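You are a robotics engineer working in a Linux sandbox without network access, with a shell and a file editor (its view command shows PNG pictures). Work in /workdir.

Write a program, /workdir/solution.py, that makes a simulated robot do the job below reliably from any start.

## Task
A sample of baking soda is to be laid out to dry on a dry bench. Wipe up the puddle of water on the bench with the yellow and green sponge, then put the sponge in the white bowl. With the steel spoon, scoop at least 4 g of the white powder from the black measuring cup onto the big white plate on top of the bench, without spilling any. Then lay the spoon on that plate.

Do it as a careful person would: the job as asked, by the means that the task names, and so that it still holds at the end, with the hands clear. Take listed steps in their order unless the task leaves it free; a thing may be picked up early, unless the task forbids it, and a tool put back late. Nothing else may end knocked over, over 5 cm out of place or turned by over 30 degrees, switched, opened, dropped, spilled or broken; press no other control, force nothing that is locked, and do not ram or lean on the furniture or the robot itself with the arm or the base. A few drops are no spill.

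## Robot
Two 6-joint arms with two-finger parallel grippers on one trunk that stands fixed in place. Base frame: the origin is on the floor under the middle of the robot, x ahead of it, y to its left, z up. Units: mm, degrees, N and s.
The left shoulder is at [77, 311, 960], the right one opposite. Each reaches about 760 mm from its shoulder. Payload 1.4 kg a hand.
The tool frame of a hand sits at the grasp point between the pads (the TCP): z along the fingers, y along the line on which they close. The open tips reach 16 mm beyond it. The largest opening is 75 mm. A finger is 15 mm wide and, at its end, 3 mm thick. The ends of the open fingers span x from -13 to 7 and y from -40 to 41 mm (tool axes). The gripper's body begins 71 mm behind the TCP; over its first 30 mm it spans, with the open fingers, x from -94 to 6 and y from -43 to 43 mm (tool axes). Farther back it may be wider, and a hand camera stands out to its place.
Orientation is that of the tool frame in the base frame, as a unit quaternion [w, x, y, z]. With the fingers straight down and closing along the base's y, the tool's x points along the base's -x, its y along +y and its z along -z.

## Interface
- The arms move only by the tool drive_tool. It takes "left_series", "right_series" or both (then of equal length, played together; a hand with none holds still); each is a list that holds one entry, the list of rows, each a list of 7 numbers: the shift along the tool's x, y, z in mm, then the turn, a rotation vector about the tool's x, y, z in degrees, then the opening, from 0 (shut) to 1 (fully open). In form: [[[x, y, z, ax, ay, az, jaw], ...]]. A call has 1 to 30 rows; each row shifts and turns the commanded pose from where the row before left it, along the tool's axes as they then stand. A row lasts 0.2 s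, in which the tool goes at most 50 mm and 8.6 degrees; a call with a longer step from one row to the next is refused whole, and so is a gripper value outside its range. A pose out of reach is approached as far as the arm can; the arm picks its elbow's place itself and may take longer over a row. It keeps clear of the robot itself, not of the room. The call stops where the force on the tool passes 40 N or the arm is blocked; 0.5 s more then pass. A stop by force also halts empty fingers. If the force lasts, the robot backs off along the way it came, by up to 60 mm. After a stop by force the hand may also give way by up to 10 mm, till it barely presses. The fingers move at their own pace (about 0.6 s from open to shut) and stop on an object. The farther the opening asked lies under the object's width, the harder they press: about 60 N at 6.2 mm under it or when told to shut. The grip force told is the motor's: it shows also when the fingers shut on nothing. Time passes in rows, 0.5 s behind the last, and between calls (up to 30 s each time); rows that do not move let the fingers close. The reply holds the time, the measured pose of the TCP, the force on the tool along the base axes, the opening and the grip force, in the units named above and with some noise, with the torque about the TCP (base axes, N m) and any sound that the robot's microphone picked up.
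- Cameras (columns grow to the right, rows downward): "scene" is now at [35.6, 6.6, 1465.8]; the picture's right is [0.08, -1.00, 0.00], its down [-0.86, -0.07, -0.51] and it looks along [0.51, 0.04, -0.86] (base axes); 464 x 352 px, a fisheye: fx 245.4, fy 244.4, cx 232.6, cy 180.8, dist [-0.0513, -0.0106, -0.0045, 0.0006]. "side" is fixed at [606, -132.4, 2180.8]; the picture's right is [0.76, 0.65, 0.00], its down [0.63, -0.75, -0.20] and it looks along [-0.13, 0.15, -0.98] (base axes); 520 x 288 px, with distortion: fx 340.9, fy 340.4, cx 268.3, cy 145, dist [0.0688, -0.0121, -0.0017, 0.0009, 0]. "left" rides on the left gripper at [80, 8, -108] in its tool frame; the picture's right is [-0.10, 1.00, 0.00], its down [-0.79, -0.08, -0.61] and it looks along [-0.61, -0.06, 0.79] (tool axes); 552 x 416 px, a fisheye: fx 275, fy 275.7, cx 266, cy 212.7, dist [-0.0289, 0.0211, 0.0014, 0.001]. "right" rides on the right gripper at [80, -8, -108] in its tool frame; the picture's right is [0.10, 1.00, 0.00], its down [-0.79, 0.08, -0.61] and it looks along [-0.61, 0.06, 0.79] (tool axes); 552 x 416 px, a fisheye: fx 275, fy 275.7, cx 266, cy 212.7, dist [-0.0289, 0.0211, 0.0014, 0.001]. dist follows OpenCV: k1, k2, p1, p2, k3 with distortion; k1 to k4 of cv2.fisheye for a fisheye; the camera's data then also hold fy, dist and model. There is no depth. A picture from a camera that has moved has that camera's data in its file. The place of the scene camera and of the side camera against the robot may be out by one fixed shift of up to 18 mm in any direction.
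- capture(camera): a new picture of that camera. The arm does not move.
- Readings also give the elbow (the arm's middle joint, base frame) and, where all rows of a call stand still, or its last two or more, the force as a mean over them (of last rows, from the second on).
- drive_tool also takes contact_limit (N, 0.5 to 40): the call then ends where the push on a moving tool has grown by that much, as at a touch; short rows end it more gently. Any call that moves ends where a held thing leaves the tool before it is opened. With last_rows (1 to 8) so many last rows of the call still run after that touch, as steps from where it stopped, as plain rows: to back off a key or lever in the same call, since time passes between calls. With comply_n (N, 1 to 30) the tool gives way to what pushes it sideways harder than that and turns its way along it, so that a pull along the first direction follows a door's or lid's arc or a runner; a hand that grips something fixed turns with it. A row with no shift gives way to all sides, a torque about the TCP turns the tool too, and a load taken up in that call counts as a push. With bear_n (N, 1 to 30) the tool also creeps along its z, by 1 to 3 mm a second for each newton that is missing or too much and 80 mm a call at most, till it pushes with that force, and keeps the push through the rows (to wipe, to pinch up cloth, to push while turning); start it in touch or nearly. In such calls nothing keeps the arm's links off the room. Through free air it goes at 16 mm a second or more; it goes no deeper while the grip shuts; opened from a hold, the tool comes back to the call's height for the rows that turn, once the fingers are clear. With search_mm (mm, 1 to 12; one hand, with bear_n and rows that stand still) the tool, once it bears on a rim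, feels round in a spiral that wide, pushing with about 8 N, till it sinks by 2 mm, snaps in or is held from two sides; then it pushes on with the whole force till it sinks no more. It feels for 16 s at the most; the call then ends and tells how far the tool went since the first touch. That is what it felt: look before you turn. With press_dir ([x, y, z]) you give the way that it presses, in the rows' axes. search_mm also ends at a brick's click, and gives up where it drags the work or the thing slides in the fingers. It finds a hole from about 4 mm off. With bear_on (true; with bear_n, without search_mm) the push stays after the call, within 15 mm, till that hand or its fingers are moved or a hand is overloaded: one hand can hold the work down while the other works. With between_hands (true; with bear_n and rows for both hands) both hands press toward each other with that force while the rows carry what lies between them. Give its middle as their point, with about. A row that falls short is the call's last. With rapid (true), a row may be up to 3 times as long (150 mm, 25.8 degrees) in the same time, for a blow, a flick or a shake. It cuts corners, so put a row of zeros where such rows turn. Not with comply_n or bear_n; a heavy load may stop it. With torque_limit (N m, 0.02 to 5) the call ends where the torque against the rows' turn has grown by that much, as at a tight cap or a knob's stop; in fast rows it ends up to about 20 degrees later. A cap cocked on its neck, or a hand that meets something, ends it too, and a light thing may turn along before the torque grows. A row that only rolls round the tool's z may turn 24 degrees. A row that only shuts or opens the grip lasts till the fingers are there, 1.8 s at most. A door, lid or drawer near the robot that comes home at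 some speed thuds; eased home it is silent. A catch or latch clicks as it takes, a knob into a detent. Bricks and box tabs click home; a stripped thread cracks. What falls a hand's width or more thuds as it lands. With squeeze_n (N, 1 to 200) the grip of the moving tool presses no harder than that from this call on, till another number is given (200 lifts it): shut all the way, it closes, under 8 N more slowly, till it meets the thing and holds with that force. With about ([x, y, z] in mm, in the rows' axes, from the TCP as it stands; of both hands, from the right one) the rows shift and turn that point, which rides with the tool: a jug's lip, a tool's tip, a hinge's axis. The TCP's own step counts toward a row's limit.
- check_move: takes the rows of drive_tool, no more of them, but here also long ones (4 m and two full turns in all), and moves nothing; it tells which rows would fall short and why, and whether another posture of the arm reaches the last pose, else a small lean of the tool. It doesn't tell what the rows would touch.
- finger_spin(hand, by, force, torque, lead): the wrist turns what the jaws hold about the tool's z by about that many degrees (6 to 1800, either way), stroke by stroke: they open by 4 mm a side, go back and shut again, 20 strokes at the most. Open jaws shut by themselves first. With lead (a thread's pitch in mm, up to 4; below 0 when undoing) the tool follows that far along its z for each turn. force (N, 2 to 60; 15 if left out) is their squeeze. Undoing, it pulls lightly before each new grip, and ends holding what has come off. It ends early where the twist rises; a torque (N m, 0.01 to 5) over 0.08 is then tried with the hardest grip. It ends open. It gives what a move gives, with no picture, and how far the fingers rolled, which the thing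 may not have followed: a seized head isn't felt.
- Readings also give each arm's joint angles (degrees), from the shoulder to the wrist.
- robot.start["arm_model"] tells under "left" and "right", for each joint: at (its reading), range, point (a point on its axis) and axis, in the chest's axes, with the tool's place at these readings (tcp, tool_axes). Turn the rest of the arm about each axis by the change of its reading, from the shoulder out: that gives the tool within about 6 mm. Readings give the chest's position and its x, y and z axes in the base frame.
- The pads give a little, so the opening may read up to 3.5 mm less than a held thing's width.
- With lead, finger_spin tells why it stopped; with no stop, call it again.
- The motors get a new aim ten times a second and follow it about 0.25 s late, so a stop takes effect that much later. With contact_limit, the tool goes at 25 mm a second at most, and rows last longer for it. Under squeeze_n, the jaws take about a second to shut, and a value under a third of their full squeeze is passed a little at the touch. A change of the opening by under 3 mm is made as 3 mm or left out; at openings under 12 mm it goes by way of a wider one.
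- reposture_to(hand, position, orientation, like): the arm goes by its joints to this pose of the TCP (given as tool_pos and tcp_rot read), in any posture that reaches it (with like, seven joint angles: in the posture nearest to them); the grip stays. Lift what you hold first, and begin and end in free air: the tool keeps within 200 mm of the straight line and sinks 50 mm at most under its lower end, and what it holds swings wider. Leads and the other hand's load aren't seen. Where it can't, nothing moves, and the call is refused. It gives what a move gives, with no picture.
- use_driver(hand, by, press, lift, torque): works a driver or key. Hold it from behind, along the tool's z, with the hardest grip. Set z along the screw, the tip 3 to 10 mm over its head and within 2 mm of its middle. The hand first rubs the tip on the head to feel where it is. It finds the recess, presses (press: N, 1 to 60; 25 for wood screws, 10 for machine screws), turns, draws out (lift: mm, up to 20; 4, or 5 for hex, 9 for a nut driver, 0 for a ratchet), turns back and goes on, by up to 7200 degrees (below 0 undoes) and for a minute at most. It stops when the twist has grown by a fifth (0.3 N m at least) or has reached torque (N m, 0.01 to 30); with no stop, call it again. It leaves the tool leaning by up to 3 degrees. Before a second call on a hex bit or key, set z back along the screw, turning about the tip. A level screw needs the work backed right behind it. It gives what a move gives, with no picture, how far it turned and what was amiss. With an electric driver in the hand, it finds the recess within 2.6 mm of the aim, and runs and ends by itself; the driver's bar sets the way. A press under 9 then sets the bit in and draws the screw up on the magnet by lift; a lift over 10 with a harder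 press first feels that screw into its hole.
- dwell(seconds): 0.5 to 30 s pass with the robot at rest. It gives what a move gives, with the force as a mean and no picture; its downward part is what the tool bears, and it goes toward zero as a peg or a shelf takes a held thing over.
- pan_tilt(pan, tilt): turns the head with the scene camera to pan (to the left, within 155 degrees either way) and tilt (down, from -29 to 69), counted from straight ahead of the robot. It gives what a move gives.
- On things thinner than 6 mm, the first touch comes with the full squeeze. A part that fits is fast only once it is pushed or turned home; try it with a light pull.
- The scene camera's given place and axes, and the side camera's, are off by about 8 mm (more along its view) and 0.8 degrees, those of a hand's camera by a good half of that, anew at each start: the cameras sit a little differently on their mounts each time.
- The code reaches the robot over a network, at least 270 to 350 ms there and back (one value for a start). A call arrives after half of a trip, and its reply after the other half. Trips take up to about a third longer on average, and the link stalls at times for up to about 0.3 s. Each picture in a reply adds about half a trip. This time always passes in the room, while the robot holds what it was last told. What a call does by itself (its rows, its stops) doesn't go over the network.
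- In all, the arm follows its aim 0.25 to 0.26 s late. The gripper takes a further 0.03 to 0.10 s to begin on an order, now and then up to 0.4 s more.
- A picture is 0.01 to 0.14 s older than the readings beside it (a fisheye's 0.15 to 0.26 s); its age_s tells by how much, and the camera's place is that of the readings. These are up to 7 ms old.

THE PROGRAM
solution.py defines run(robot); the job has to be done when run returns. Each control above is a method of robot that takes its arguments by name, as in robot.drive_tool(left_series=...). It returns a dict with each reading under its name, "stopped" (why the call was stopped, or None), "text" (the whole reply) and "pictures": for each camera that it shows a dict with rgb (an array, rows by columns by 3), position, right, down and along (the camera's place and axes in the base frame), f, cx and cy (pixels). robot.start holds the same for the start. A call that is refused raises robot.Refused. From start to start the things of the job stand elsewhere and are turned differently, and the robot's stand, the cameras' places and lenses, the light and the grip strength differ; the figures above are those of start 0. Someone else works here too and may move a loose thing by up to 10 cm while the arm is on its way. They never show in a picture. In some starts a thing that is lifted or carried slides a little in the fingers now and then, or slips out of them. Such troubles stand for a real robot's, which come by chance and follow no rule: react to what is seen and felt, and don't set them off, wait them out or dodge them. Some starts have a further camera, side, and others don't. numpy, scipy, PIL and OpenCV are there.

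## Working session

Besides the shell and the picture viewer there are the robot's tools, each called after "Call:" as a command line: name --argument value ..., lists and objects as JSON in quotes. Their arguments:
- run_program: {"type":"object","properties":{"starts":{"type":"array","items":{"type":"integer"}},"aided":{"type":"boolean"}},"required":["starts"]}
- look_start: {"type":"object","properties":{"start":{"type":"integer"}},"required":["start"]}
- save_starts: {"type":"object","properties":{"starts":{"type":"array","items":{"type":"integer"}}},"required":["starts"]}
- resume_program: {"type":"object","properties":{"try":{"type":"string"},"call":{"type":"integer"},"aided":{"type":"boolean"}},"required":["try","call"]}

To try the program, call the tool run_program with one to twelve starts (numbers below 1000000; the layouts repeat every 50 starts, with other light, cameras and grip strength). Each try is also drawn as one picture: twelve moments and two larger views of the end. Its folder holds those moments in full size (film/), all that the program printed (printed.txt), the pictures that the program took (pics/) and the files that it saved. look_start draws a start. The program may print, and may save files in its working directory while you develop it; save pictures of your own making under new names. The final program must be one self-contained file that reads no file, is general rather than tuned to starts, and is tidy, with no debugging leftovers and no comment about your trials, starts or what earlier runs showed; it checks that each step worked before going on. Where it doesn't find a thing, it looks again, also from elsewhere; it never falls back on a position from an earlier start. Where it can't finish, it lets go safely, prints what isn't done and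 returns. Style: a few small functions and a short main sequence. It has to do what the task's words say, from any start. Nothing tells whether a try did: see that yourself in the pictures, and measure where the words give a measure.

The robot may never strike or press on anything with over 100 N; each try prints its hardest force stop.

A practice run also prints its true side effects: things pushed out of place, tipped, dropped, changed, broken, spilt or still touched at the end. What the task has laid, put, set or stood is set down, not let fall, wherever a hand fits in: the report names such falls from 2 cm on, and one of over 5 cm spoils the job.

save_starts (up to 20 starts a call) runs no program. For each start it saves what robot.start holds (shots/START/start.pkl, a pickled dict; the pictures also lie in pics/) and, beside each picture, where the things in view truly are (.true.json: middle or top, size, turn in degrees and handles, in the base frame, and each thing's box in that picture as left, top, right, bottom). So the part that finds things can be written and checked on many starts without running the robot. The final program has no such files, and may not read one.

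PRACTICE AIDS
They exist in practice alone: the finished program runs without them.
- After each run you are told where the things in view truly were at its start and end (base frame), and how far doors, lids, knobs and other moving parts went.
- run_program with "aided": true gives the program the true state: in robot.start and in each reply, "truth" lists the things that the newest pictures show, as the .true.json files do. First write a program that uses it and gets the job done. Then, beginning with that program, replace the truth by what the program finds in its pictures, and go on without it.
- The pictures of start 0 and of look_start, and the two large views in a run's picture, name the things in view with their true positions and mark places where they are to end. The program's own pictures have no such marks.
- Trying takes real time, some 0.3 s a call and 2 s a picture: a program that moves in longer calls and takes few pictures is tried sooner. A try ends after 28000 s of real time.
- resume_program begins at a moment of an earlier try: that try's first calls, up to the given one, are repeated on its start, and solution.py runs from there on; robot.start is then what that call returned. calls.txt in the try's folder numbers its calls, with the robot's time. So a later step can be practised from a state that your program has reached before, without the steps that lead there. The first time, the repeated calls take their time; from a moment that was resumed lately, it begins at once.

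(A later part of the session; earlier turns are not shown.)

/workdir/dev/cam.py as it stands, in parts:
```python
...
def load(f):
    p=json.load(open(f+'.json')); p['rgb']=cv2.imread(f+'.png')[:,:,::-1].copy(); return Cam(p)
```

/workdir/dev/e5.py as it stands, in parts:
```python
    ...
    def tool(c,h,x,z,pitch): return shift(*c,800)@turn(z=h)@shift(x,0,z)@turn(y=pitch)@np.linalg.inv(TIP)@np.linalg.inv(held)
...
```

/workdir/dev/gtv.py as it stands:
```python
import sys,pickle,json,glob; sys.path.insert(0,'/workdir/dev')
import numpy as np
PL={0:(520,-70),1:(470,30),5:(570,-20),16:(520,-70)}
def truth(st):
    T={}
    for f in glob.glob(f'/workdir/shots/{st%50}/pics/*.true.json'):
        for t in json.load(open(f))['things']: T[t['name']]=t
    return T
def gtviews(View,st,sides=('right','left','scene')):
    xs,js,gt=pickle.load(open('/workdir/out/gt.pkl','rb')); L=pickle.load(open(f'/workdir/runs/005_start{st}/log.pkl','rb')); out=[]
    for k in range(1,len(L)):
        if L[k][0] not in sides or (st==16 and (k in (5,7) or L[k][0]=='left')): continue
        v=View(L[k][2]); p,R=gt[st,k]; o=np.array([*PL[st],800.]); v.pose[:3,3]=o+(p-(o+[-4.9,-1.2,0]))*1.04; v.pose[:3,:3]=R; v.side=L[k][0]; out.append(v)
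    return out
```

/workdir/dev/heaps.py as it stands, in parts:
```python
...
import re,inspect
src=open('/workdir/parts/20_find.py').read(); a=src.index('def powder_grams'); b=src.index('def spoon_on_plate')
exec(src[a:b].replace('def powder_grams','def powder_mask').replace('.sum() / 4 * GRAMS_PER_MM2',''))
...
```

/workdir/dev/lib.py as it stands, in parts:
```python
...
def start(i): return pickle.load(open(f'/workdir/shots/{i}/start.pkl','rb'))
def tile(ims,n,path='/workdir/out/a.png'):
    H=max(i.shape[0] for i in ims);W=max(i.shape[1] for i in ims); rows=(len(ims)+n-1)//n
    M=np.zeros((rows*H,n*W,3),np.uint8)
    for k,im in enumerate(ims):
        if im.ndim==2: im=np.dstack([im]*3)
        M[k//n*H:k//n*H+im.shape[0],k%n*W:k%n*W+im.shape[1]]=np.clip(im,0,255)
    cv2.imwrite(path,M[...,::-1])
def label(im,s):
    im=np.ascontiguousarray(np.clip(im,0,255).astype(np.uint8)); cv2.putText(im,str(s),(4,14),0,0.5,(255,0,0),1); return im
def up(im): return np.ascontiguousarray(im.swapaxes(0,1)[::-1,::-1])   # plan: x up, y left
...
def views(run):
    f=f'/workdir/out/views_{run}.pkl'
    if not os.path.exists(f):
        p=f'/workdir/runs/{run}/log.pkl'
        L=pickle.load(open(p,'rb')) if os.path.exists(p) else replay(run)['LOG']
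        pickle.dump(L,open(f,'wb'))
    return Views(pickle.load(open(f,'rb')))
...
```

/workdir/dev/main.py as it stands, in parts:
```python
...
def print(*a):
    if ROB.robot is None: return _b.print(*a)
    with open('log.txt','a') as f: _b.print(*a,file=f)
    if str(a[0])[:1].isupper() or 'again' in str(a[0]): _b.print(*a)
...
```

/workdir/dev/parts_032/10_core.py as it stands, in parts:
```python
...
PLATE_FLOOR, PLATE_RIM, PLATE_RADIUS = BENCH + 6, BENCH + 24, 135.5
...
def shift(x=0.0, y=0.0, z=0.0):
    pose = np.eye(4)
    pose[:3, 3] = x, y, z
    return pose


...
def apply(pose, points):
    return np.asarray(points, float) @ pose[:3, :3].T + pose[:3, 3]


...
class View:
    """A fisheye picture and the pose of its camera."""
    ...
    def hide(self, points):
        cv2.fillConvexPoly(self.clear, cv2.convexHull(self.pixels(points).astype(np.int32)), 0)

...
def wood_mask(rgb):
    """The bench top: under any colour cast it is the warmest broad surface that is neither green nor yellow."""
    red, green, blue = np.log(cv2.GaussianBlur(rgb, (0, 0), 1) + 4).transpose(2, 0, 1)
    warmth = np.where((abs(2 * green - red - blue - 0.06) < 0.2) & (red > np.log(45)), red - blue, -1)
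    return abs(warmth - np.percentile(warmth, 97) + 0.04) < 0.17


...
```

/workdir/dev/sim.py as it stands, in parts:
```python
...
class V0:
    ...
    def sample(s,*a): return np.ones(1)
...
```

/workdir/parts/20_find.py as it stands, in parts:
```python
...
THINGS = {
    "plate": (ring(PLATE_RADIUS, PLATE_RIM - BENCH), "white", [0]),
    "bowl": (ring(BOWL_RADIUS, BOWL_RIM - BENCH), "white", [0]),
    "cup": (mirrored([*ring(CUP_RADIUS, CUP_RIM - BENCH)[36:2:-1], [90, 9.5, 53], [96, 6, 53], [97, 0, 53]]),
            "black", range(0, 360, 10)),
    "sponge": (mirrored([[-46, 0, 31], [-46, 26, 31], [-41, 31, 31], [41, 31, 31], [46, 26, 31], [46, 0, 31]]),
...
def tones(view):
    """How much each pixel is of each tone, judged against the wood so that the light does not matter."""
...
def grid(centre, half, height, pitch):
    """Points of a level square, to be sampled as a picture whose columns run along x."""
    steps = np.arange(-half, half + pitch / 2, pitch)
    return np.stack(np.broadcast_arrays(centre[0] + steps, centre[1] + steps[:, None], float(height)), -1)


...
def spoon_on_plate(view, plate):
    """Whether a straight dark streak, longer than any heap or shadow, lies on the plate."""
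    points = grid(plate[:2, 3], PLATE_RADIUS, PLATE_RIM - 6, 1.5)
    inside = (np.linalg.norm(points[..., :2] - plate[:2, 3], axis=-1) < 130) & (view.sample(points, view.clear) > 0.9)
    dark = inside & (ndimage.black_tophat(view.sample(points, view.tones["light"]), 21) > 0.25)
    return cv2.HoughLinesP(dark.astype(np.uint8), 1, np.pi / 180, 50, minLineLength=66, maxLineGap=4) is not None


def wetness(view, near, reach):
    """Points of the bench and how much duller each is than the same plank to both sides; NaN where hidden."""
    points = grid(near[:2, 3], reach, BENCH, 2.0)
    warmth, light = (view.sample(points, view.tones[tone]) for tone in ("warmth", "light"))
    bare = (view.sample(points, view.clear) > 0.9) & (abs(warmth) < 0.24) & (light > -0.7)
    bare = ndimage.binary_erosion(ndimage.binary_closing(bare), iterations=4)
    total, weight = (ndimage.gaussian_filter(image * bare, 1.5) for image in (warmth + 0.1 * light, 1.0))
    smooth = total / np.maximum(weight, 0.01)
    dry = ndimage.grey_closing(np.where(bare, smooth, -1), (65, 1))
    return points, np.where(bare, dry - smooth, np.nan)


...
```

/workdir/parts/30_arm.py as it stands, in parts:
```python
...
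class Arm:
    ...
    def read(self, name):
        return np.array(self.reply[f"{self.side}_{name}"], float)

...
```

Call:
run_program --starts '[134,135,136,137,138,140,141,142,143,145,146,163]'

```text
start 134: the program ran to its end; ended at 320 s after 119 calls; force stops 0; side effects: none; picture: runs/033_start134/film.png
truly, at the start (base frame, mm): sponge middle [523.0, 395.0, 816.0]; used cereal bowl middle [670.0, 230.0, 834.0], turned -90.0 degrees; spoon middle [323.0, -61.0, 809.0], turned -100.0 degrees; measuring cup middle [437.0, -214.0, 828.0], turned -91.0 degrees; dinner plate middle [520.0, 30.0, 812.0], turned -90.0 degrees
truly, at the end (base frame, mm): sponge middle [677.0, 228.0, 842.0]; used cereal bowl middle [670.0, 230.0, 834.0], turned -90.0 degrees; spoon middle [491.0, -24.0, 824.0], turned 102.0 degrees; measuring cup middle [437.0, -214.0, 828.0], turned -91.0 degrees; dinner plate middle [520.0, 30.0, 812.0], turned -90.0 degrees; used mug middle [400.0, -618.0, 847.0], turned -90.0 degrees; right bench drawer middle [490.0, -413.0, 674.0], slid to 0.0 (shut 0.0, open 420.0); left bench drawer middle [491.0, 232.0, 674.0], slid to 0.0 (shut 0.0, open 420.0)
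truly, parts that move: right bench drawer slides from 0 (shut) to 420 (open) mm: 0 at the start, 0 to 0 on the way, 0 at the end; left bench drawer slides from 0 (shut) to 420 (open) mm: 0 at the start, 0 to 0 on the way, 0 at the end; spray bottle trigger turns from 0 (shut) to 20 (open) degrees: -0 at the start, -0 to -0 on the way, -0 at the end; kitchen scale tare button slides from 0 (shut) to 2 (open) mm: -0 at the start, -0 to -0 on the way, -0 at the end
About 14 g of powder are on the plate.
The job is done.

start 135: the program ran to its end; ended at 340 s after 130 calls; force stops 0; side effects: none; picture: runs/033_start135/film.png
truly, at the start (base frame, mm): sponge middle [567.0, 415.0, 816.0]; used cereal bowl middle [686.0, 261.0, 834.0], turned 7.0 degrees; spoon middle [384.0, 35.0, 809.0], turned -93.0 degrees; measuring cup middle [549.0, -222.0, 828.0], turned -12.0 degrees; dinner plate middle [570.0, 30.0, 812.0], turned -90.0 degrees
truly, at the end (base frame, mm): sponge middle [693.0, 260.0, 841.0]; used cereal bowl middle [686.0, 261.0, 834.0], turned 6.0 degrees; spoon middle [546.0, -18.0, 823.0], turned 106.0 degrees; measuring cup middle [548.0, -221.0, 828.0], turned -12.0 degrees; dinner plate middle [570.0, 30.0, 812.0], turned -90.0 degrees; used mug middle [450.0, -618.0, 847.0], turned -90.0 degrees; right bench drawer middle [540.0, -413.0, 674.0], slid to 0.0 (shut 0.0, open 420.0)
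truly, parts that move: right bench drawer slides from 0 (shut) to 420 (open) mm: 0 at the start, 0 to 0 on the way, 0 at the end; left bench drawer slides from 0 (shut) to 420 (open) mm: 0 at the start, 0 to 0 on the way, 0 at the end; spray bottle trigger turns from 0 (shut) to 20 (open) degrees: -0 at the start, -0 to -0 on the way, -0 at the end; detergent flap release slides from 0 (shut) to 3 (open) mm: -0 at the start, -0 to -0 on the way, -0 at the end; kitchen scale tare button slides from 0 (shut) to 2 (open) mm: -0 at the start, -0 to -0 on the way, -0 at the end
About 15 g of powder are on the plate.
Stopping, as the right arm cannot reach [794. 201. 960.].
Not done: lay the spoon on the plate

start 136: the program ran to its end; ended at 320 s after 117 calls; force stops 0; side effects: none; picture: runs/033_start136/film.png
truly, at the start (base frame, mm): sponge middle [410.0, 300.0, 816.0]; used cereal bowl middle [574.0, 263.0, 834.0], turned -114.0 degrees; spoon middle [250.0, -166.0, 809.0], turned 94.0 degrees; measuring cup middle [410.0, -276.0, 828.0], turned -83.0 degrees; dinner plate middle [470.0, -20.0, 812.0], turned -90.0 degrees; left bench drawer middle [440.0, 182.0, 674.0], slid to 0.0 (shut 0.0, open 420.0); toothbrush middle [735.0, 100.0, 808.0], turned -85.0 degrees
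truly, at the end (base frame, mm): sponge middle [575.0, 263.0, 840.0]; used cereal bowl middle [574.0, 263.0, 834.0], turned -114.0 degrees; spoon middle [453.0, -67.0, 823.0], turned 122.0 degrees; measuring cup middle [410.0, -276.0, 828.0], turned -83.0 degrees; dinner plate middle [470.0, -20.0, 812.0], turned -90.0 degrees; used mug middle [350.0, -668.0, 847.0], turned -90.0 degrees; right bench drawer middle [440.0, -463.0, 674.0], slid to 0.0 (shut 0.0, open 420.0)
truly, parts that move: left bench drawer slides from 0 (shut) to 420 (open) mm: 0 at the start, 0 to 0 on the way, 0 at the end; right bench drawer slides from 0 (shut) to 420 (open) mm: 0 at the start, 0 to 0 on the way, 0 at the end; spray bottle trigger turns from 0 (shut) to 20 (open) degrees: -0 at the start, -0 to -0 on the way, -0 at the end; kitchen scale tare button slides from 0 (shut) to 2 (open) mm: -0 at the start, -0 to -0 on the way, -0 at the end
About 15 g of powder are on the plate.
The job is done.

start 137: the program ran to its end; ended at 316 s after 121 calls; force stops 0; side effects: none; picture: runs/033_start137/film.png
truly, at the start (base frame, mm): sponge middle [504.0, 240.0, 816.0]; used cereal bowl middle [663.0, 214.0, 834.0], turned 7.0 degrees; spoon middle [330.0, -189.0, 809.0], turned 100.0 degrees; measuring cup middle [496.0, -260.0, 828.0], turned -141.0 degrees; dinner plate middle [520.0, -20.0, 812.0], turned -90.0 degrees; cutlery basket middle [446.0, 796.0, 833.0], turned 0.0 degrees
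truly, at the end (base frame, mm): sponge middle [668.0, 212.0, 841.0]; used cereal bowl middle [663.0, 214.0, 834.0], turned 7.0 degrees; spoon middle [492.0, -70.0, 823.0], turned 106.0 degrees; measuring cup middle [496.0, -260.0, 828.0], turned -141.0 degrees; dinner plate middle [520.0, -20.0, 812.0], turned -90.0 degrees; used mug middle [400.0, -668.0, 847.0], turned -90.0 degrees; right bench drawer middle [490.0, -463.0, 674.0], slid to 0.0 (shut 0.0, open 420.0)
truly, parts that move: right bench drawer slides from 0 (shut) to 420 (open) mm: 0 at the start, 0 to 0 on the way, 0 at the end; left bench drawer slides from 0 (shut) to 420 (open) mm: 0 at the start, 0 to 0 on the way, 0 at the end; spray bottle trigger turns from 0 (shut) to 20 (open) degrees: -0 at the start, -0 to -0 on the way, -0 at the end; kitchen scale tare button slides from 0 (shut) to 2 (open) mm: -0 at the start, -0 to -0 on the way, -0 at the end
About 13 g of powder are on the plate.
The job is done.

start 138: the program ran to its end; ended at 379 s after 145 calls; force stops 0; side effects: none; picture: runs/033_start138/film.png
truly, at the start (base frame, mm): sponge middle [510.0, 263.0, 816.0]; used cereal bowl middle [670.0, 180.0, 834.0], turned -90.0 degrees; spoon middle [336.0, -87.0, 809.0], turned -99.0 degrees; measuring cup middle [442.0, -281.0, 828.0], turned -58.0 degrees; dinner plate middle [520.0, -20.0, 812.0], turned -90.0 degrees; cutlery basket middle [446.0, 796.0, 833.0], turned 0.0 degrees
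truly, at the end (base frame, mm): sponge middle [677.0, 177.0, 842.0]; used cereal bowl middle [670.0, 180.0, 834.0], turned -90.0 degrees; spoon middle [491.0, -69.0, 823.0], turned 104.0 degrees; measuring cup middle [442.0, -281.0, 828.0], turned -58.0 degrees; dinner plate middle [520.0, -20.0, 812.0], turned -90.0 degrees; used mug middle [400.0, -668.0, 847.0], turned -90.0 degrees; right bench drawer middle [490.0, -463.0, 674.0], slid to 0.0 (shut 0.0, open 420.0)
truly, parts that move: right bench drawer slides from 0 (shut) to 420 (open) mm: 0 at the start, 0 to 0 on the way, 0 at the end; left bench drawer slides from 0 (shut) to 420 (open) mm: 0 at the start, 0 to 0 on the way, 0 at the end; kitchen scale tare button slides from 0 (shut) to 2 (open) mm: -0 at the start, -0 to -0 on the way, -0 at the end
About 13 g of powder are on the plate.
The job is done.

start 140: the program ran to its end; ended at 314 s after 117 calls; force stops 0; side effects: none; picture: runs/033_start140/film.png
truly, at the start (base frame, mm): sponge middle [544.0, 298.0, 816.0]; used cereal bowl middle [720.0, 180.0, 834.0], turned -90.0 degrees; spoon middle [394.0, -109.0, 809.0], turned -93.0 degrees; measuring cup middle [564.0, -244.0, 828.0], turned 32.0 degrees; dinner plate middle [570.0, -20.0, 812.0], turned -90.0 degrees; cutlery basket middle [496.0, 796.0, 833.0], turned 0.0 degrees
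truly, at the end (base frame, mm): sponge middle [732.0, 177.0, 844.0]; used cereal bowl middle [720.0, 180.0, 834.0], turned -90.0 degrees; spoon middle [543.0, -67.0, 823.0], turned 103.0 degrees; measuring cup middle [564.0, -244.0, 828.0], turned 32.0 degrees; dinner plate middle [570.0, -20.0, 812.0], turned -90.0 degrees; used mug middle [450.0, -668.0, 847.0], turned -90.0 degrees; right bench drawer middle [540.0, -463.0, 674.0], slid to 0.0 (shut 0.0, open 420.0)
truly, parts that move: right bench drawer slides from 0 (shut) to 420 (open) mm: 0 at the start, 0 to 0 on the way, 0 at the end; left bench drawer slides from 0 (shut) to 420 (open) mm: 0 at the start, 0 to 0 on the way, 0 at the end; spray bottle trigger turns from 0 (shut) to 20 (open) degrees: -0 at the start, -0 to -0 on the way, -0 at the end; kitchen scale tare button slides from 0 (shut) to 2 (open) mm: -0 at the start, -0 to -0 on the way, -0 at the end
About 12 g of powder are on the plate.
The job is done.

start 141: the program ran to its end; ended at 330 s after 124 calls; force stops 0; side effects: none; picture: runs/033_start141/film.png
truly, at the start (base frame, mm): sponge middle [575.0, 335.0, 816.0]; used cereal bowl middle [720.0, 180.0, 834.0], turned -90.0 degrees; spoon middle [361.0, -54.0, 809.0], turned -76.0 degrees; measuring cup middle [526.0, -256.0, 828.0], turned -77.0 degrees; dinner plate middle [570.0, -20.0, 812.0], turned -90.0 degrees; cutlery basket middle [496.0, 796.0, 833.0], turned 0.0 degrees
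truly, at the end (base frame, mm): sponge middle [734.0, 177.0, 845.0]; used cereal bowl middle [720.0, 180.0, 834.0], turned -90.0 degrees; spoon middle [534.0, -66.0, 823.0], turned 87.0 degrees; measuring cup middle [527.0, -258.0, 828.0], turned -77.0 degrees; dinner plate middle [570.0, -20.0, 812.0], turned -90.0 degrees; used mug middle [450.0, -668.0, 847.0], turned -90.0 degrees; right bench drawer middle [540.0, -463.0, 674.0], slid to 0.0 (shut 0.0, open 420.0)
truly, parts that move: right bench drawer slides from 0 (shut) to 420 (open) mm: 0 at the start, 0 to 0 on the way, 0 at the end; left bench drawer slides from 0 (shut) to 420 (open) mm: 0 at the start, 0 to 0 on the way, 0 at the end; spray bottle trigger turns from 0 (shut) to 20 (open) degrees: -0 at the start, -0 to -0 on the way, -0 at the end; detergent flap release slides from 0 (shut) to 3 (open) mm: -0 at the start, -0 to -0 on the way, -0 at the end; kitchen scale tare button slides from 0 (shut) to 2 (open) mm: -0 at the start, -0 to -0 on the way, -0 at the end
About 11 g of powder are on the plate.
The job is done.

start 142: the program ran to its end; ended at 403 s after 145 calls; force stops 0; side effects: none; picture: runs/033_start142/film.png
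truly, at the start (base frame, mm): sponge middle [450.0, 203.0, 816.0]; used cereal bowl middle [624.0, 154.0, 834.0], turned -178.0 degrees; spoon middle [280.0, -150.0, 809.0], turned -90.0 degrees; measuring cup middle [381.0, -314.0, 828.0], turned -9.0 degrees; dinner plate middle [470.0, -70.0, 812.0], turned -90.0 degrees; cutlery basket middle [396.0, 746.0, 833.0], turned 0.0 degrees; left bench drawer middle [440.0, 132.0, 674.0], slid to 0.0 (shut 0.0, open 420.0)
truly, at the end (base frame, mm): sponge middle [627.0, 152.0, 841.0]; used cereal bowl middle [624.0, 154.0, 834.0], turned -178.0 degrees; spoon middle [448.0, -117.0, 823.0], turned 116.0 degrees; measuring cup middle [381.0, -314.0, 828.0], turned -9.0 degrees; dinner plate middle [470.0, -70.0, 812.0], turned -90.0 degrees; used mug middle [350.0, -718.0, 847.0], turned -90.0 degrees; right bench drawer middle [440.0, -513.0, 674.0], slid to 0.0 (shut 0.0, open 420.0); cutlery basket middle [396.0, 746.0, 833.0], turned 0.0 degrees
truly, parts that move: left bench drawer slides from 0 (shut) to 420 (open) mm: 0 at the start, 0 to 0 on the way, 0 at the end; right bench drawer slides from 0 (shut) to 420 (open) mm: 0 at the start, 0 to 0 on the way, 0 at the end; spray bottle trigger turns from 0 (shut) to 20 (open) degrees: -0 at the start, -0 to -0 on the way, -0 at the end; kitchen scale tare button slides from 0 (shut) to 2 (open) mm: -0 at the start, -0 to -0 on the way, -0 at the end
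About 4 g of powder are on the plate.
About 12 g of powder are on the plate.
The job is done.

start 143: the program ran to its end; ended at 334 s after 129 calls; force stops 0; side effects: none; picture: runs/033_start143/film.png
truly, at the start (base frame, mm): sponge middle [459.0, 315.0, 816.0]; used cereal bowl middle [639.0, 243.0, 834.0], turned 161.0 degrees; spoon middle [350.0, -152.0, 809.0], turned 86.0 degrees; measuring cup middle [509.0, -261.0, 828.0], turned -53.0 degrees; dinner plate middle [527.0, -4.0, 812.0], turned 89.0 degrees; cutlery basket middle [446.0, 796.0, 833.0], turned 0.0 degrees
truly, at the end (base frame, mm): sponge middle [644.0, 240.0, 841.0]; used cereal bowl middle [639.0, 243.0, 834.0], turned 161.0 degrees; spoon middle [500.0, -52.0, 823.0], turned 99.0 degrees; measuring cup middle [509.0, -261.0, 828.0], turned -53.0 degrees; dinner plate middle [527.0, -4.0, 812.0], turned 89.0 degrees; used mug middle [400.0, -668.0, 847.0], turned -90.0 degrees; right bench drawer middle [490.0, -463.0, 674.0], slid to 0.0 (shut 0.0, open 420.0)
truly, parts that move: right bench drawer slides from 0 (shut) to 420 (open) mm: 0 at the start, 0 to 0 on the way, 0 at the end; left bench drawer slides from 0 (shut) to 420 (open) mm: 0 at the start, 0 to 0 on the way, 0 at the end; spray bottle trigger turns from 0 (shut) to 20 (open) degrees: -0 at the start, -0 to -0 on the way, -0 at the end; kitchen scale tare button slides from 0 (shut) to 2 (open) mm: -0 at the start, -0 to -0 on the way, -0 at the end
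About 11 g of powder are on the plate.
The job is done.

start 145: the program ran to its end; ended at 328 s after 124 calls; force stops 0; side effects: none; picture: runs/033_start145/film.png
truly, at the start (base frame, mm): sponge middle [439.0, 340.0, 816.0]; used cereal bowl middle [626.0, 249.0, 834.0], turned -93.0 degrees; spoon middle [280.0, -50.0, 809.0], turned -90.0 degrees; measuring cup middle [307.0, -222.0, 828.0], turned -160.0 degrees; dinner plate middle [465.0, -10.0, 812.0], turned -2.0 degrees; cutlery basket middle [396.0, 846.0, 833.0], turned 0.0 degrees
truly, at the end (base frame, mm): sponge middle [631.0, 247.0, 841.0]; used cereal bowl middle [626.0, 249.0, 834.0], turned -93.0 degrees; spoon middle [444.0, -57.0, 823.0], turned 123.0 degrees; measuring cup middle [307.0, -222.0, 828.0], turned -160.0 degrees; dinner plate middle [465.0, -10.0, 812.0], turned -2.0 degrees; used mug middle [350.0, -618.0, 847.0], turned -90.0 degrees; right bench drawer middle [440.0, -413.0, 674.0], slid to 0.0 (shut 0.0, open 420.0); left bench drawer middle [441.0, 232.0, 674.0], slid to 0.0 (shut 0.0, open 420.0)
truly, parts that move: left bench drawer slides from 0 (shut) to 420 (open) mm: 0 at the start, 0 to 0 on the way, 0 at the end; right bench drawer slides from 0 (shut) to 420 (open) mm: 0 at the start, 0 to 0 on the way, 0 at the end; spray bottle trigger turns from 0 (shut) to 20 (open) degrees: -0 at the start, -0 to -0 on the way, -0 at the end; kitchen scale tare button slides from 0 (shut) to 2 (open) mm: -0 at the start, -0 to -0 on the way, -0 at the end
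About 9 g of powder are on the plate.
The job is done.

start 146: the program ran to its end; ended at 313 s after 117 calls; force stops 0; side effects: none; picture: runs/033_start146/film.png
truly, at the start (base frame, mm): sponge middle [470.0, 299.0, 816.0]; used cereal bowl middle [647.0, 160.0, 834.0], turned 172.0 degrees; spoon middle [330.0, -150.0, 809.0], turned -90.0 degrees; measuring cup middle [454.0, -293.0, 828.0], turned 11.0 degrees; dinner plate middle [520.0, -70.0, 812.0], turned -90.0 degrees; cutlery basket middle [446.0, 746.0, 833.0], turned 0.0 degrees
truly, at the end (base frame, mm): sponge middle [654.0, 158.0, 841.0]; used cereal bowl middle [647.0, 160.0, 834.0], turned 172.0 degrees; spoon middle [489.0, -116.0, 823.0], turned 106.0 degrees; measuring cup middle [454.0, -293.0, 828.0], turned 11.0 degrees; dinner plate middle [520.0, -70.0, 812.0], turned -90.0 degrees; used mug middle [400.0, -718.0, 847.0], turned -90.0 degrees; right bench drawer middle [490.0, -513.0, 674.0], slid to 0.0 (shut 0.0, open 420.0); cutlery basket middle [446.0, 746.0, 833.0], turned 0.0 degrees
truly, parts that move: right bench drawer slides from 0 (shut) to 420 (open) mm: 0 at the start, 0 to 0 on the way, 0 at the end; left bench drawer slides from 0 (shut) to 420 (open) mm: 0 at the start, 0 to 0 on the way, 0 at the end; spray bottle trigger turns from 0 (shut) to 20 (open) degrees: -0 at the start, -0 to -0 on the way, -0 at the end; detergent flap release slides from 0 (shut) to 3 (open) mm: -0 at the start, -0 to -0 on the way, -0 at the end; kitchen scale tare button slides from 0 (shut) to 2 (open) mm: -0 at the start, -0 to -0 on the way, -0 at the end
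About 9 g of powder are on the plate.
The job is done.

start 163: the program ran to its end; ended at 341 s after 124 calls; force stops 0; side effects: none; picture: runs/033_start163/film.png
truly, at the start (base frame, mm): sponge middle [532.0, 288.0, 816.0]; used cereal bowl middle [698.0, 275.0, 834.0], turned -10.0 degrees; spoon middle [377.0, -31.0, 809.0], turned -85.0 degrees; measuring cup middle [593.0, -188.0, 828.0], turned 22.0 degrees; dinner plate middle [570.0, 30.0, 812.0], turned -90.0 degrees
truly, at the end (base frame, mm): sponge middle [707.0, 273.0, 843.0]; used cereal bowl middle [698.0, 275.0, 834.0], turned -10.0 degrees; spoon middle [539.0, -15.0, 823.0], turned 92.0 degrees; measuring cup middle [593.0, -188.0, 828.0], turned 22.0 degrees; dinner plate middle [570.0, 30.0, 812.0], turned -90.0 degrees; used mug middle [450.0, -618.0, 847.0], turned -90.0 degrees; right bench drawer middle [540.0, -413.0, 674.0], slid to 0.0 (shut 0.0, open 420.0)
truly, parts that move: right bench drawer slides from 0 (shut) to 420 (open) mm: 0 at the start, 0 to 0 on the way, 0 at the end; left bench drawer slides from 0 (shut) to 420 (open) mm: 0 at the start, 0 to 0 on the way, 0 at the end; spray bottle trigger turns from 0 (shut) to 20 (open) degrees: -0 at the start, -0 to -0 on the way, -0 at the end; kitchen scale tare button slides from 0 (shut) to 2 (open) mm: -0 at the start, -0 to -0 on the way, -0 at the end
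About 14 g of powder are on the plate.
The job is done.
```

```bash
cd /workdir; cat > dev/short.sh <<'EOF'
#!/bin/sh
# usage: short.sh run from-pattern
sed -n "/$2/,/${3:-ZZZ}/p" /workdir/runs/$1/log.txt | grep -v 'also.*NONE' | sed 's/spoon_powder_onto_the_plate/scoop/; s/put_the_sponge_in_the_bowl/bowl/; s/lay_the_spoon_on_the_plate/lay/; s/wipe_up_the_puddle/wipe/; s/  */ /g' | cut -c1-130
EOF
chmod +x dev/short.sh; dev/short.sh 033_start135 About; for s in 138 142 143 141 145; do echo "== $s"; grep -c survey runs/033_start$s/log.txt; grep -E "find .*NONE|no seams|inhand|dry" runs/033_start$s/log.txt; done
```

```text
About 15 g of powder are on the plate.
[107] 292s lay/approach r [550. -40. 898.] miss [1. 1. 5.] F [-6. -3. -2.] gap 8.4 
 also plate view 19 [575.1 28.6 800. -0. ] 0.92 1.0 OK
 find plate view 19 [575.1 28.6 800. -0. ] 0.92 1.0 OK
[110] 298s lay r [551. -40. 837.] miss [3. 1. 7.] F [-0. -1. 1.] gap 8.4 
[114] 306s lay/let_go r [549. -40. 895.] miss [-2. -0. -7.] F [ 4. 2. -1.] gap 26.4 
[116] 313s is_put_away/look_at r [503. -17. 967.] miss [-1. 0. -0.] F [5. 3. 0.] gap 26.4 
 also plate view 20 [576. 31.5 800. 1. ] 0.83 0.98 OK
 also cup view 20 [ 524.9 -215.3 800. -12. ] 0.73 0.91 OK
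[119] 318s pick_up/locate/look_at r [375. -35. 960.] miss [ 1. -1. 0.] F [5. 3. 2.] gap 26.4 
 also plate view 21 [573. 30.1 800. -1.2] 0.9 0.97 OK
 also cup view 21 [ 521.6 -214.2 800. -12. ] 0.74 1.0 OK
 find spoon view 21 [431.4 101.9 800. 98.4] 0.13 0.0 NONE
[122] 324s pick_up/locate/leads/survey/park l [ 246. 427. 1001.] miss [-4. 1. 1.] F [-2. -1. -1.] gap 70.4 
[124] 330s pick_up/locate/leads/survey/park r [ 250. -425. 1001.] miss [-0. 1. 1.] F [ 2. -1. 1.] gap 26.4 
Stopping, as the right arm cannot reach [794. 201. 960.].
Not done: lay the spoon on the plate
[128] 337s give_up/park l [ 247. 427. 1001.] miss [-3. 1. 1.] F [-2. -0. -1.] gap 70.4 
[130] 340s give_up/park r [ 249. -425. 1000.] miss [-1. 1. 0.] F [ 3. -1. 1.] gap 26.4 
== 138
6
[68] 158s wipe_up_the_puddle/is_dry/look_at l [421. 376. 931.] miss [-1.  1. -1.] F [-3. -1. -1.] gap 42.7 
   dry? True 0.0 [0.  1.5 2.1 2.6]
   inhand view 19 0.98 [-1.7  0.4 -0.1 -0.2  0.  -0. ]
== 142
2
[44] 107s wipe_up_the_puddle/is_dry/look_at l [406. 309. 932.] miss [-1. -1. -0.] F [-5. -0. -1.] gap 39.6 
   dry? True 0.03 [0.6 1.7 2.1 2.4]
   inhand view 15 0.87 [ 2.3 -1.1 -2.1  0.3  1.8 -0.3]
   inhand view 19 0.93 [-6.6  1.4  4.1  1.1  0.7  0.6]
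== 143
2
[53] 120s wipe_up_the_puddle/is_dry/look_at l [445. 373. 931.] miss [-1. -2.  1.] F [-5. -2. -3.] gap 44.6 
   dry? True 0.0 [0.  1.4 2.2 2.7]
   inhand view 18 0.97 [ 4.3 -0.4 -4.8 -1.3  2.4 -1. ]
== 141
2
[48] 116s wipe_up_the_puddle/is_dry/look_at l [544. 415. 921.] miss [-1.  2.  1.] F [-6. -2. -2.] gap 38.2 
   dry? True 0.02 [0.2 1.2 1.9 4.7]
   inhand view 16 0.93 [-2.3 -0.1 -0.6  0.6  3.6  0.3]
== 145
2
[46] 108s wipe_up_the_puddle/is_dry/look_at l [363. 436. 931.] miss [-1.  2. -0.] F [-4. -2. -1.] gap 38.2 
   dry? True 0.0 [0.2 1.8 2.4 3.2]
   inhand view 16 0.99 [ 0.  -0.4  2.2 -1.  -0.6 -0.8]
```

```bash
cd /workdir && dev/short.sh 033_start138 "park r" "find sponge" | grep -v also; dev/short.sh 033_start143 "park r" "is_put_away" | grep -v also | cut -c1-90; python - <<'EOF'
exec(open('/workdir/dev/lib.py').read())
ims=[]
v=views('033_start135')[20]; P=shift(576,31.5,800)
points = grid(P[:2, 3], PLATE_RADIUS, PLATE_RIM - 6, 1.5)
inside = (np.linalg.norm(points[..., :2] - P[:2, 3], axis=-1) < 130) & (v.sample(points, v.clear) > 0.9)
th=ndimage.black_tophat(v.sample(points, v.tones["light"]), 21)
ims+=[v.rgb[:300,100:450],cv2.resize(up(v.sample(points)),(300,300)),cv2.resize(up(th*inside*500),(300,300)),cv2.resize(up((th>.25)*inside*255.),(300,300))]
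V=views('033_start142')
for k in(15,16,17,18): ims.append(label(V[k].rgb[:300,100:450],k))
tile(ims,4)
EOF
```

```text
[6] 10s choose_arms/survey/park r [ 249. -425. 1000.] miss [-1. 1. 0.] F [ 3. -1. 1.] gap 74.9 
[10] 20s locate/look_at l [ 439. 27. 1038.] miss [ 0. -2. 0.] F [-3. 3. -2.] gap 74.9 
 find plate view 2 [527. -24. 800. -0.2] 0.89 1.0 OK
[13] 26s locate/look_at l [609. 193. 943.] miss [0. 1. 2.] F [-7. 1. -1.] gap 74.9 
 find bowl view 3 [680.2 179.1 800. -20.1] 0.63 0.97 OK
[16] 32s locate/look_at l [ 354. -136. 943.] miss [-3. 0. -4.] F [ 4. -5. 0.] gap 74.9 
[19] 40s locate/leads/survey/park l [ 250. 428. 1001.] miss [-0. 2. 1.] F [3. 1. 1.] gap 74.9 
[21] 43s locate/leads/survey/park r [ 248. -425. 1000.] miss [-2. 1. 0.] F [ 0. 1. -0.] gap 74.9 
[26] 54s locate/look_at l [ 358. -139. 950.] miss [ 1. -2. 3.] F [ 2. -1. 1.] gap 74.9 
[29] 62s locate/leads/survey/park l [ 250. 428. 1004.] miss [-0. 2. 4.] F [2. 0. 2.] gap 74.9 
[31] 65s locate/leads/survey/park r [ 248. -425. 1001.] miss [-2. 1. 1.] F [-1. 1. -2.] gap 74.9 
[35] 75s locate/look_at l [ 364. -140. 950.] miss [ 1. -2. 3.] F [-4. 6. -2.] gap 74.9 
[38] 83s locate/look_at l [340. 271. 961.] miss [-0. 0. 1.] F [ 2. -2. 1.] gap 74.9 
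[41] 88s locate/look_at l [380. 205. 960.] miss [ 1. 1. -0.] F [-3. 3. -3.] gap 74.9 
[44] 93s pick_up/locate/look_at l [481. 250. 959.] miss [ 2. -1. 2.] F [-6. -0. -2.] gap 74.9 
 find sponge view 9 [513.6 264.4 800. 38.4] 0.93 1.0 OK
[145] 378s park r [ 248. -427. 1000.] miss [-2. -1. 0.] F [ 2. -1. 2.] gap 25.9 
The job is done.
[7] 12s choose_arms/survey/park r [ 248. -426. 1001.] miss [-2. -0. 1.] F [ 4. -1. 1.] gap
[11] 22s locate/look_at l [ 425. 46. 1038.] miss [-0. 0. 0.] F [-4. 4. -2.] gap 75.0 
 find plate view 2 [558.4 -8.9 800. -0.2] 0.87 1.0 OK
[14] 27s locate/look_at l [ 455. 56. 1028.] miss [-1. 2. -0.] F [ 2. -3. 1.] gap 75.0 
 find plate view 3 [560.2 -7.5 800. 0.1] 0.87 1.0 OK
[17] 32s locate/look_at l [603. 245. 948.] miss [ 2. -1. 7.] F [-3. -1. 0.] gap 75.0 
 find bowl view 4 [677.4 240.7 800. -13. ] 0.68 0.87 OK
[20] 39s locate/look_at l [358. 193. 959.] miss [ 0. 1. -1.] F [ 4. -1. 1.] gap 75.0 
[23] 44s locate/look_at l [411. 195. 960.] miss [ 0. -0. 0.] F [-5. 0. -1.] gap 75.0 
[26] 49s pick_up/locate/look_at l [422. 305. 958.] miss [ 0. -1. -1.] F [ 5. -2. 0.] gap 7
 find sponge view 7 [487.4 315. 800. 92.1] 0.91 1.0 OK
[29] 54s pick_up/locate/look_at l [463. 315. 957.] miss [-0. 1. -1.] F [-5. -1. -2.] gap 7
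 find sponge view 8 [488.5 315.4 800. 92.2] 0.93 1.0 OK
[33] 63s pick_up/approach l [489. 316. 876.] miss [0. 0. 2.] F [-0. 0. 2.] gap 75.0 
 find sponge view 9 [489.2 315.7 800. 92.1] 0.87 0.97 OK
[36] 68s pick_up l [488. 316. 825.] miss [-2. 1. -1.] F [-0. -1. 1.] gap 75.0 
[40] 78s pick_up l [490. 315. 873.] miss [ 1. -0. -1.] F [ 1. 0. -2.] gap 44.6 
[42] 84s wipe/look_at l [445. 376. 930.] miss [-1. 1. 0.] F [3. 0. 0.] gap 44.6 
[45] 92s wipe l [404. 271. 845.] miss [-1. -2. -1.] F [-0. 1. 1.] gap 44.6 
[49] 109s wipe l [409. 269. 825.] miss [ 3. -4. 4.] F [ 2. -2. -0.] gap 44.6 
[51] 113s wipe l [405. 275. 850.] miss [-0. 2. -1.] F [-0. 0. -3.] gap 44.6 
[53] 120s wipe/is_dry/look_at l [445. 373. 931.] miss [-1. -2. 1.] F [-5. -2. -3.] gap 44.
 dry? True 0.0 [0. 1.4 2.2 2.7]
[56] 126s bowl/approach l [676. 237. 924.] miss [-2. -4. -3.] F [-4. 0. -2.] gap 44.6 
 find bowl view 12 [680. 241.3 800. -3.1] 0.65 1.0 OK
[59] 132s bowl l [679. 240. 855.] miss [-1. -1. 2.] F [-2. 0. 1.] gap 44.6 
[63] 140s bowl/let_go l [677. 239. 910.] miss [ -1. -1. -10.] F [ 2. -0. -1.] gap 69.6 
[65] 144s is_put_away/look_at l [617. 248. 937.] miss [1. 1. 4.] F [ 5. -1. 1.] gap 69.6 
[129] 334s park r [ 250. -427. 1000.] miss [-0. -2. 0.] F [ 3. -1. 1.] gap 25.9 
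The job is done.
```

View /workdir/out/a.png

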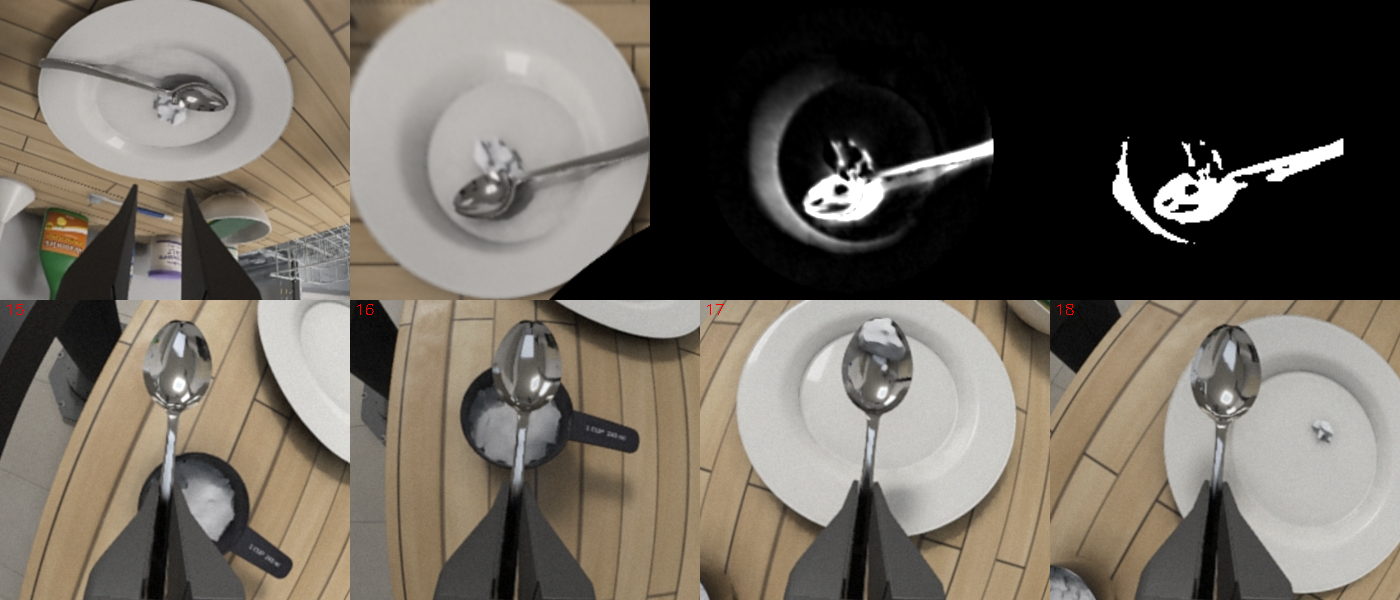

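```bash
cd /workdir && cat > dev/t20.py <<'EOF'
exec(open('/workdir/dev/lib.py').read())
import re
np.set_printoptions(precision=2)
def streak(view,plate,n):
    points = grid(plate[:2, 3], PLATE_RADIUS, PLATE_RIM - 6, 1.5)
    inside = (np.linalg.norm(points[..., :2] - plate[:2, 3], axis=-1) < 130) & (view.sample(points, view.clear) > 0.9)
    dark = 1.0*(inside & (ndimage.black_tophat(view.sample(points, view.tones["light"]), 21) > 0.25))
    return max(ndimage.uniform_filter1d(ndimage.rotate(dark, a, order=0), n, mode='constant').max() for a in range(0,180,3))
P=[];N=[]
for run in sorted(os.listdir('/workdir/runs')):
    if run[:3] not in('031','032','033'): continue
    V=views(run); log=open(f'/workdir/runs/{run}/log.txt').read()
    m=re.findall(r'is_put_away/look_at r.*\n\s+also plate view (\d+) \[\s*(\S+)\s+(\S+)',log)
    for k,x,y in m: P.append([streak(V[int(k)],shift(float(x),float(y),800),n) for n in(66,80,100)])
    for k,x,y in re.findall(r'locate/look_at r.*\n(?:.*also.*\n)*\s+find plate view (\d+) \[\s*(\S+)\s+(\S+).*OK',log)[:1]+re.findall(r'find plate view (\d+) \[\s*(\S+)\s+(\S+).*\nAbout',log):
        v=V[int(k)]
        if V.L[int(k)]['load']: v.hide(apply(v.tool@v.held,THINGS['spoon'][0]*[1,2.5,1]))
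        N.append([streak(v,shift(float(x),float(y),800),n) for n in(66,80,100)])
print(len(P),np.percentile(P,[0,10,50],axis=0).T); print(len(N),np.percentile(N,[50,90,100],axis=0).T)
EOF
cat > dev/t21.py <<'EOF'
exec(open('/workdir/dev/lib.py').read())
import re
radii = np.linalg.norm(grid((0, 0), 70, 0, 2.0), axis=-1); ims=[]
for run in sorted(os.listdir('/workdir/runs')):
    if run[:3] not in('031','032','033'): continue
    C=pickle.load(open(f'/workdir/runs/{run}/calls.pkl','rb'))
    p=next(r for n,k,r in C if n=='capture' and k['camera']=='scene')['pictures']['scene']; v=View({**p,'rgb':cv2.imdecode(p['rgb'],1)})
    L=views(run).L; x=next(d for d in L if d['load']=='sponge')['tool'][:3,3]; log=open(f'/workdir/runs/{run}/log.txt').read()
    t=np.array(re.findall(r'wipe_up_the_puddle l \[\s*(\S+)\s+(\S+)',log)[0],float)+[0,-75]
    points, wet = wetness(v, shift(400), 450)
    core, around = (cv2.filter2D(np.nan_to_num(wet, nan=hidden).clip(0, 0.12), -1, band / band.sum()) for band, hidden in ((radii < 24, 0.0), (abs(radii - 60) < 10, 0.1)))
    s=core-around; d=np.linalg.norm(points[...,:2]-t,axis=-1); m=np.unravel_index(np.where(d>80,s,-1).argmax(),s.shape)
    print(run,round(s[d<60].max()*1000),round(s[m]*1000),points[m][:2])
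    if s[m]>s[d<60].max()-.012:
        im=np.dstack([np.nan_to_num(wet,nan=0)*2000]*3); im[np.isnan(wet)]=(0,0,120); ims+=[label(up(v.sample(points))[100:350],run),up(im)[100:350]]
tile(ims,4)
EOF
python dev/t20.py > out/r1.txt & python dev/t21.py; wait; cat out/r1.txt
```

```text
031_start104 100 39 [ 296. -100.]
031_start112 106 26 [676. 180.]
031_start113 113 32 [638. 262.]
032_start121 82 33 [ 284. -170.]
032_start122 103 23 [328. -54.]
032_start124 113 50 [468. 252.]
032_start125 110 28 [320. -92.]
032_start126 102 11 [662. 294.]
032_start127 103 30 [270. -84.]
032_start128 106 36 [282.   4.]
032_start129 114 35 [388. -66.]
032_start130 110 32 [690. 184.]
032_start131 107 35 [ 374. -172.]
032_start132 108 22 [336. -76.]
032_start133 111 35 [772.  90.]
033_start134 113 19 [330. -20.]
033_start135 116 24 [626. 250.]
033_start136 95 31 [524. 250.]
033_start137 105 9 [ 342. -218.]
033_start138 28 61 [ 390. -184.]
033_start140 114 24 [398. -64.]
033_start141 36 114 [456. 204.]
033_start142 105 37 [772. 342.]
033_start143 112 28 [324. 198.]
033_start145 108 17 [568. 240.]
033_start146 112 27 [312. -74.]
033_start163 112 33 [652. 250.]
26 [[1.   1.   1.  ]
 [0.97 1.   1.  ]
 [0.94 0.98 1.  ]]
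54 [[0.58 0.71 0.76]
 [0.47 0.59 0.62]
 [0.38 0.47 0.5 ]]
```

View /workdir/out/a.png

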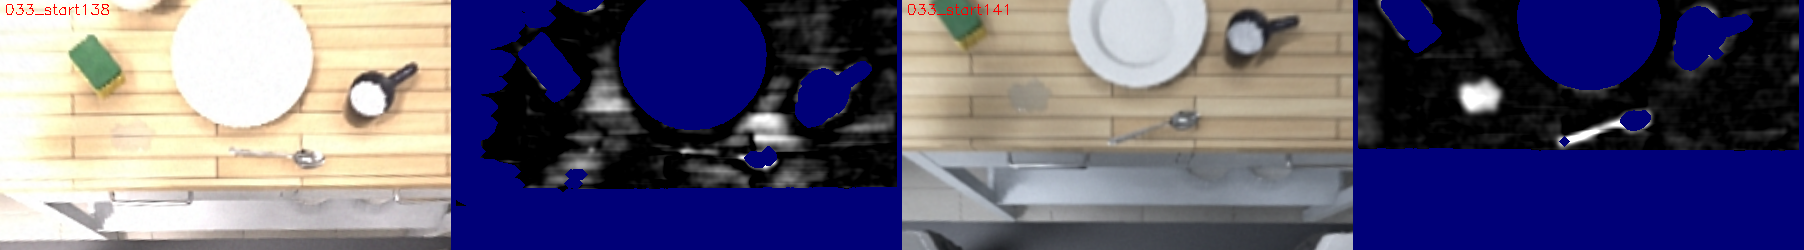

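```bash
cd /workdir && python - <<'EOF'
p='parts/20_find.py'; s=open(p).read()
old=s[s.index("    dark = inside & (ndimage.black_tophat"):s.index("def wetness")]
new='''    dark = 1.0 * (inside & (ndimage.black_tophat(view.sample(points, view.tones["light"]), 21) > 0.25))
    return any(ndimage.uniform_filter1d(ndimage.rotate(dark, angle, order=0), 80, mode="constant").max() > 0.78
               for angle in range(0, 180, 3))


'''
s=s.replace(old,new); open(p,'w').write(s)
EOF
cat > dev/t22.py <<'EOF'
exec(open('/workdir/dev/lib.py').read())
R={}
def m(rgb):
    rgb=rgb.astype(np.float32); ok=rgb.max(2)>9; w=wood_mask(rgb); return rgb[ok].mean(),np.median(rgb[w][:,0]),(rgb[w][:,0]>250).mean()*100
for i in range(50):
    for c in('scene','left','right'): R.setdefault(c,[]).append((*m(start(i)['pictures'][c]['rgb']),i))
for run in sorted(os.listdir('/workdir/runs')):
    if run[:3] not in('027','032','033'): continue
    C=pickle.load(open(f'/workdir/runs/{run}/calls.pkl','rb'))
    for c in('scene','left','right'):
        R[c].append((*m(cv2.imdecode(C[0][2]['pictures'][c]['rgb'],1)),int(run[-3:])))
        x=[m(cv2.imdecode(r['pictures'][c]['rgb'],1)) for n,k,r in C if n=='capture' and k['camera']==c]
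        R.setdefault('run '+c,[]).append((*np.max(x,0),int(run[-3:])))
for c,r in R.items():
    r=np.array(r); print(c,*np.percentile(r[:,:3],[0,10,50,90,100],axis=0).T,r[np.argsort(-r[:,1])[:4],3],r[np.argsort(r[:,1])[:2],3])
EOF
python dev/t22.py
```

```text
scene [102.5 114.9 127.4 144.8 191.7] [128.  139.5 158.  180.  247. ] [ 0.   0.   0.   0.  45.7] [138.  28.  30.  35.] [145.  49.]
left [ 91.1 109.2 121.5 136.7 172.9] [128. 157. 173. 190. 226.] [ 0.   0.   0.   0.  24.3] [141.  20.  15.  30.] [  4. 135.]
right [ 92.7 104.4 116.3 131.5 175.4] [123.  142.  157.5 176.  244. ] [ 0.   0.   0.   0.1 42.5] [ 42. 121.  14. 113.] [45. 31.]
run scene [109.9 117.4 125.7 144.4 202.5] [134.  150.5 161.5 183.5 253. ] [ 0.   0.   0.   0.  58.1] [138. 121. 133. 137.] [145. 132.]
run left [117.1 128.9 138.1 150.5 195.8] [170.  185.  200.  216.5 246. ] [ 0.   0.   0.   0.4 46. ] [141. 124. 122. 143.] [117. 136.]
run right [101.8 128.1 138.5 158.3 176.6] [150.  158.5 176.  196.  231. ] [0.  0.  0.  0.3 8.4] [120. 121. 124. 118.] [112. 128.]
```

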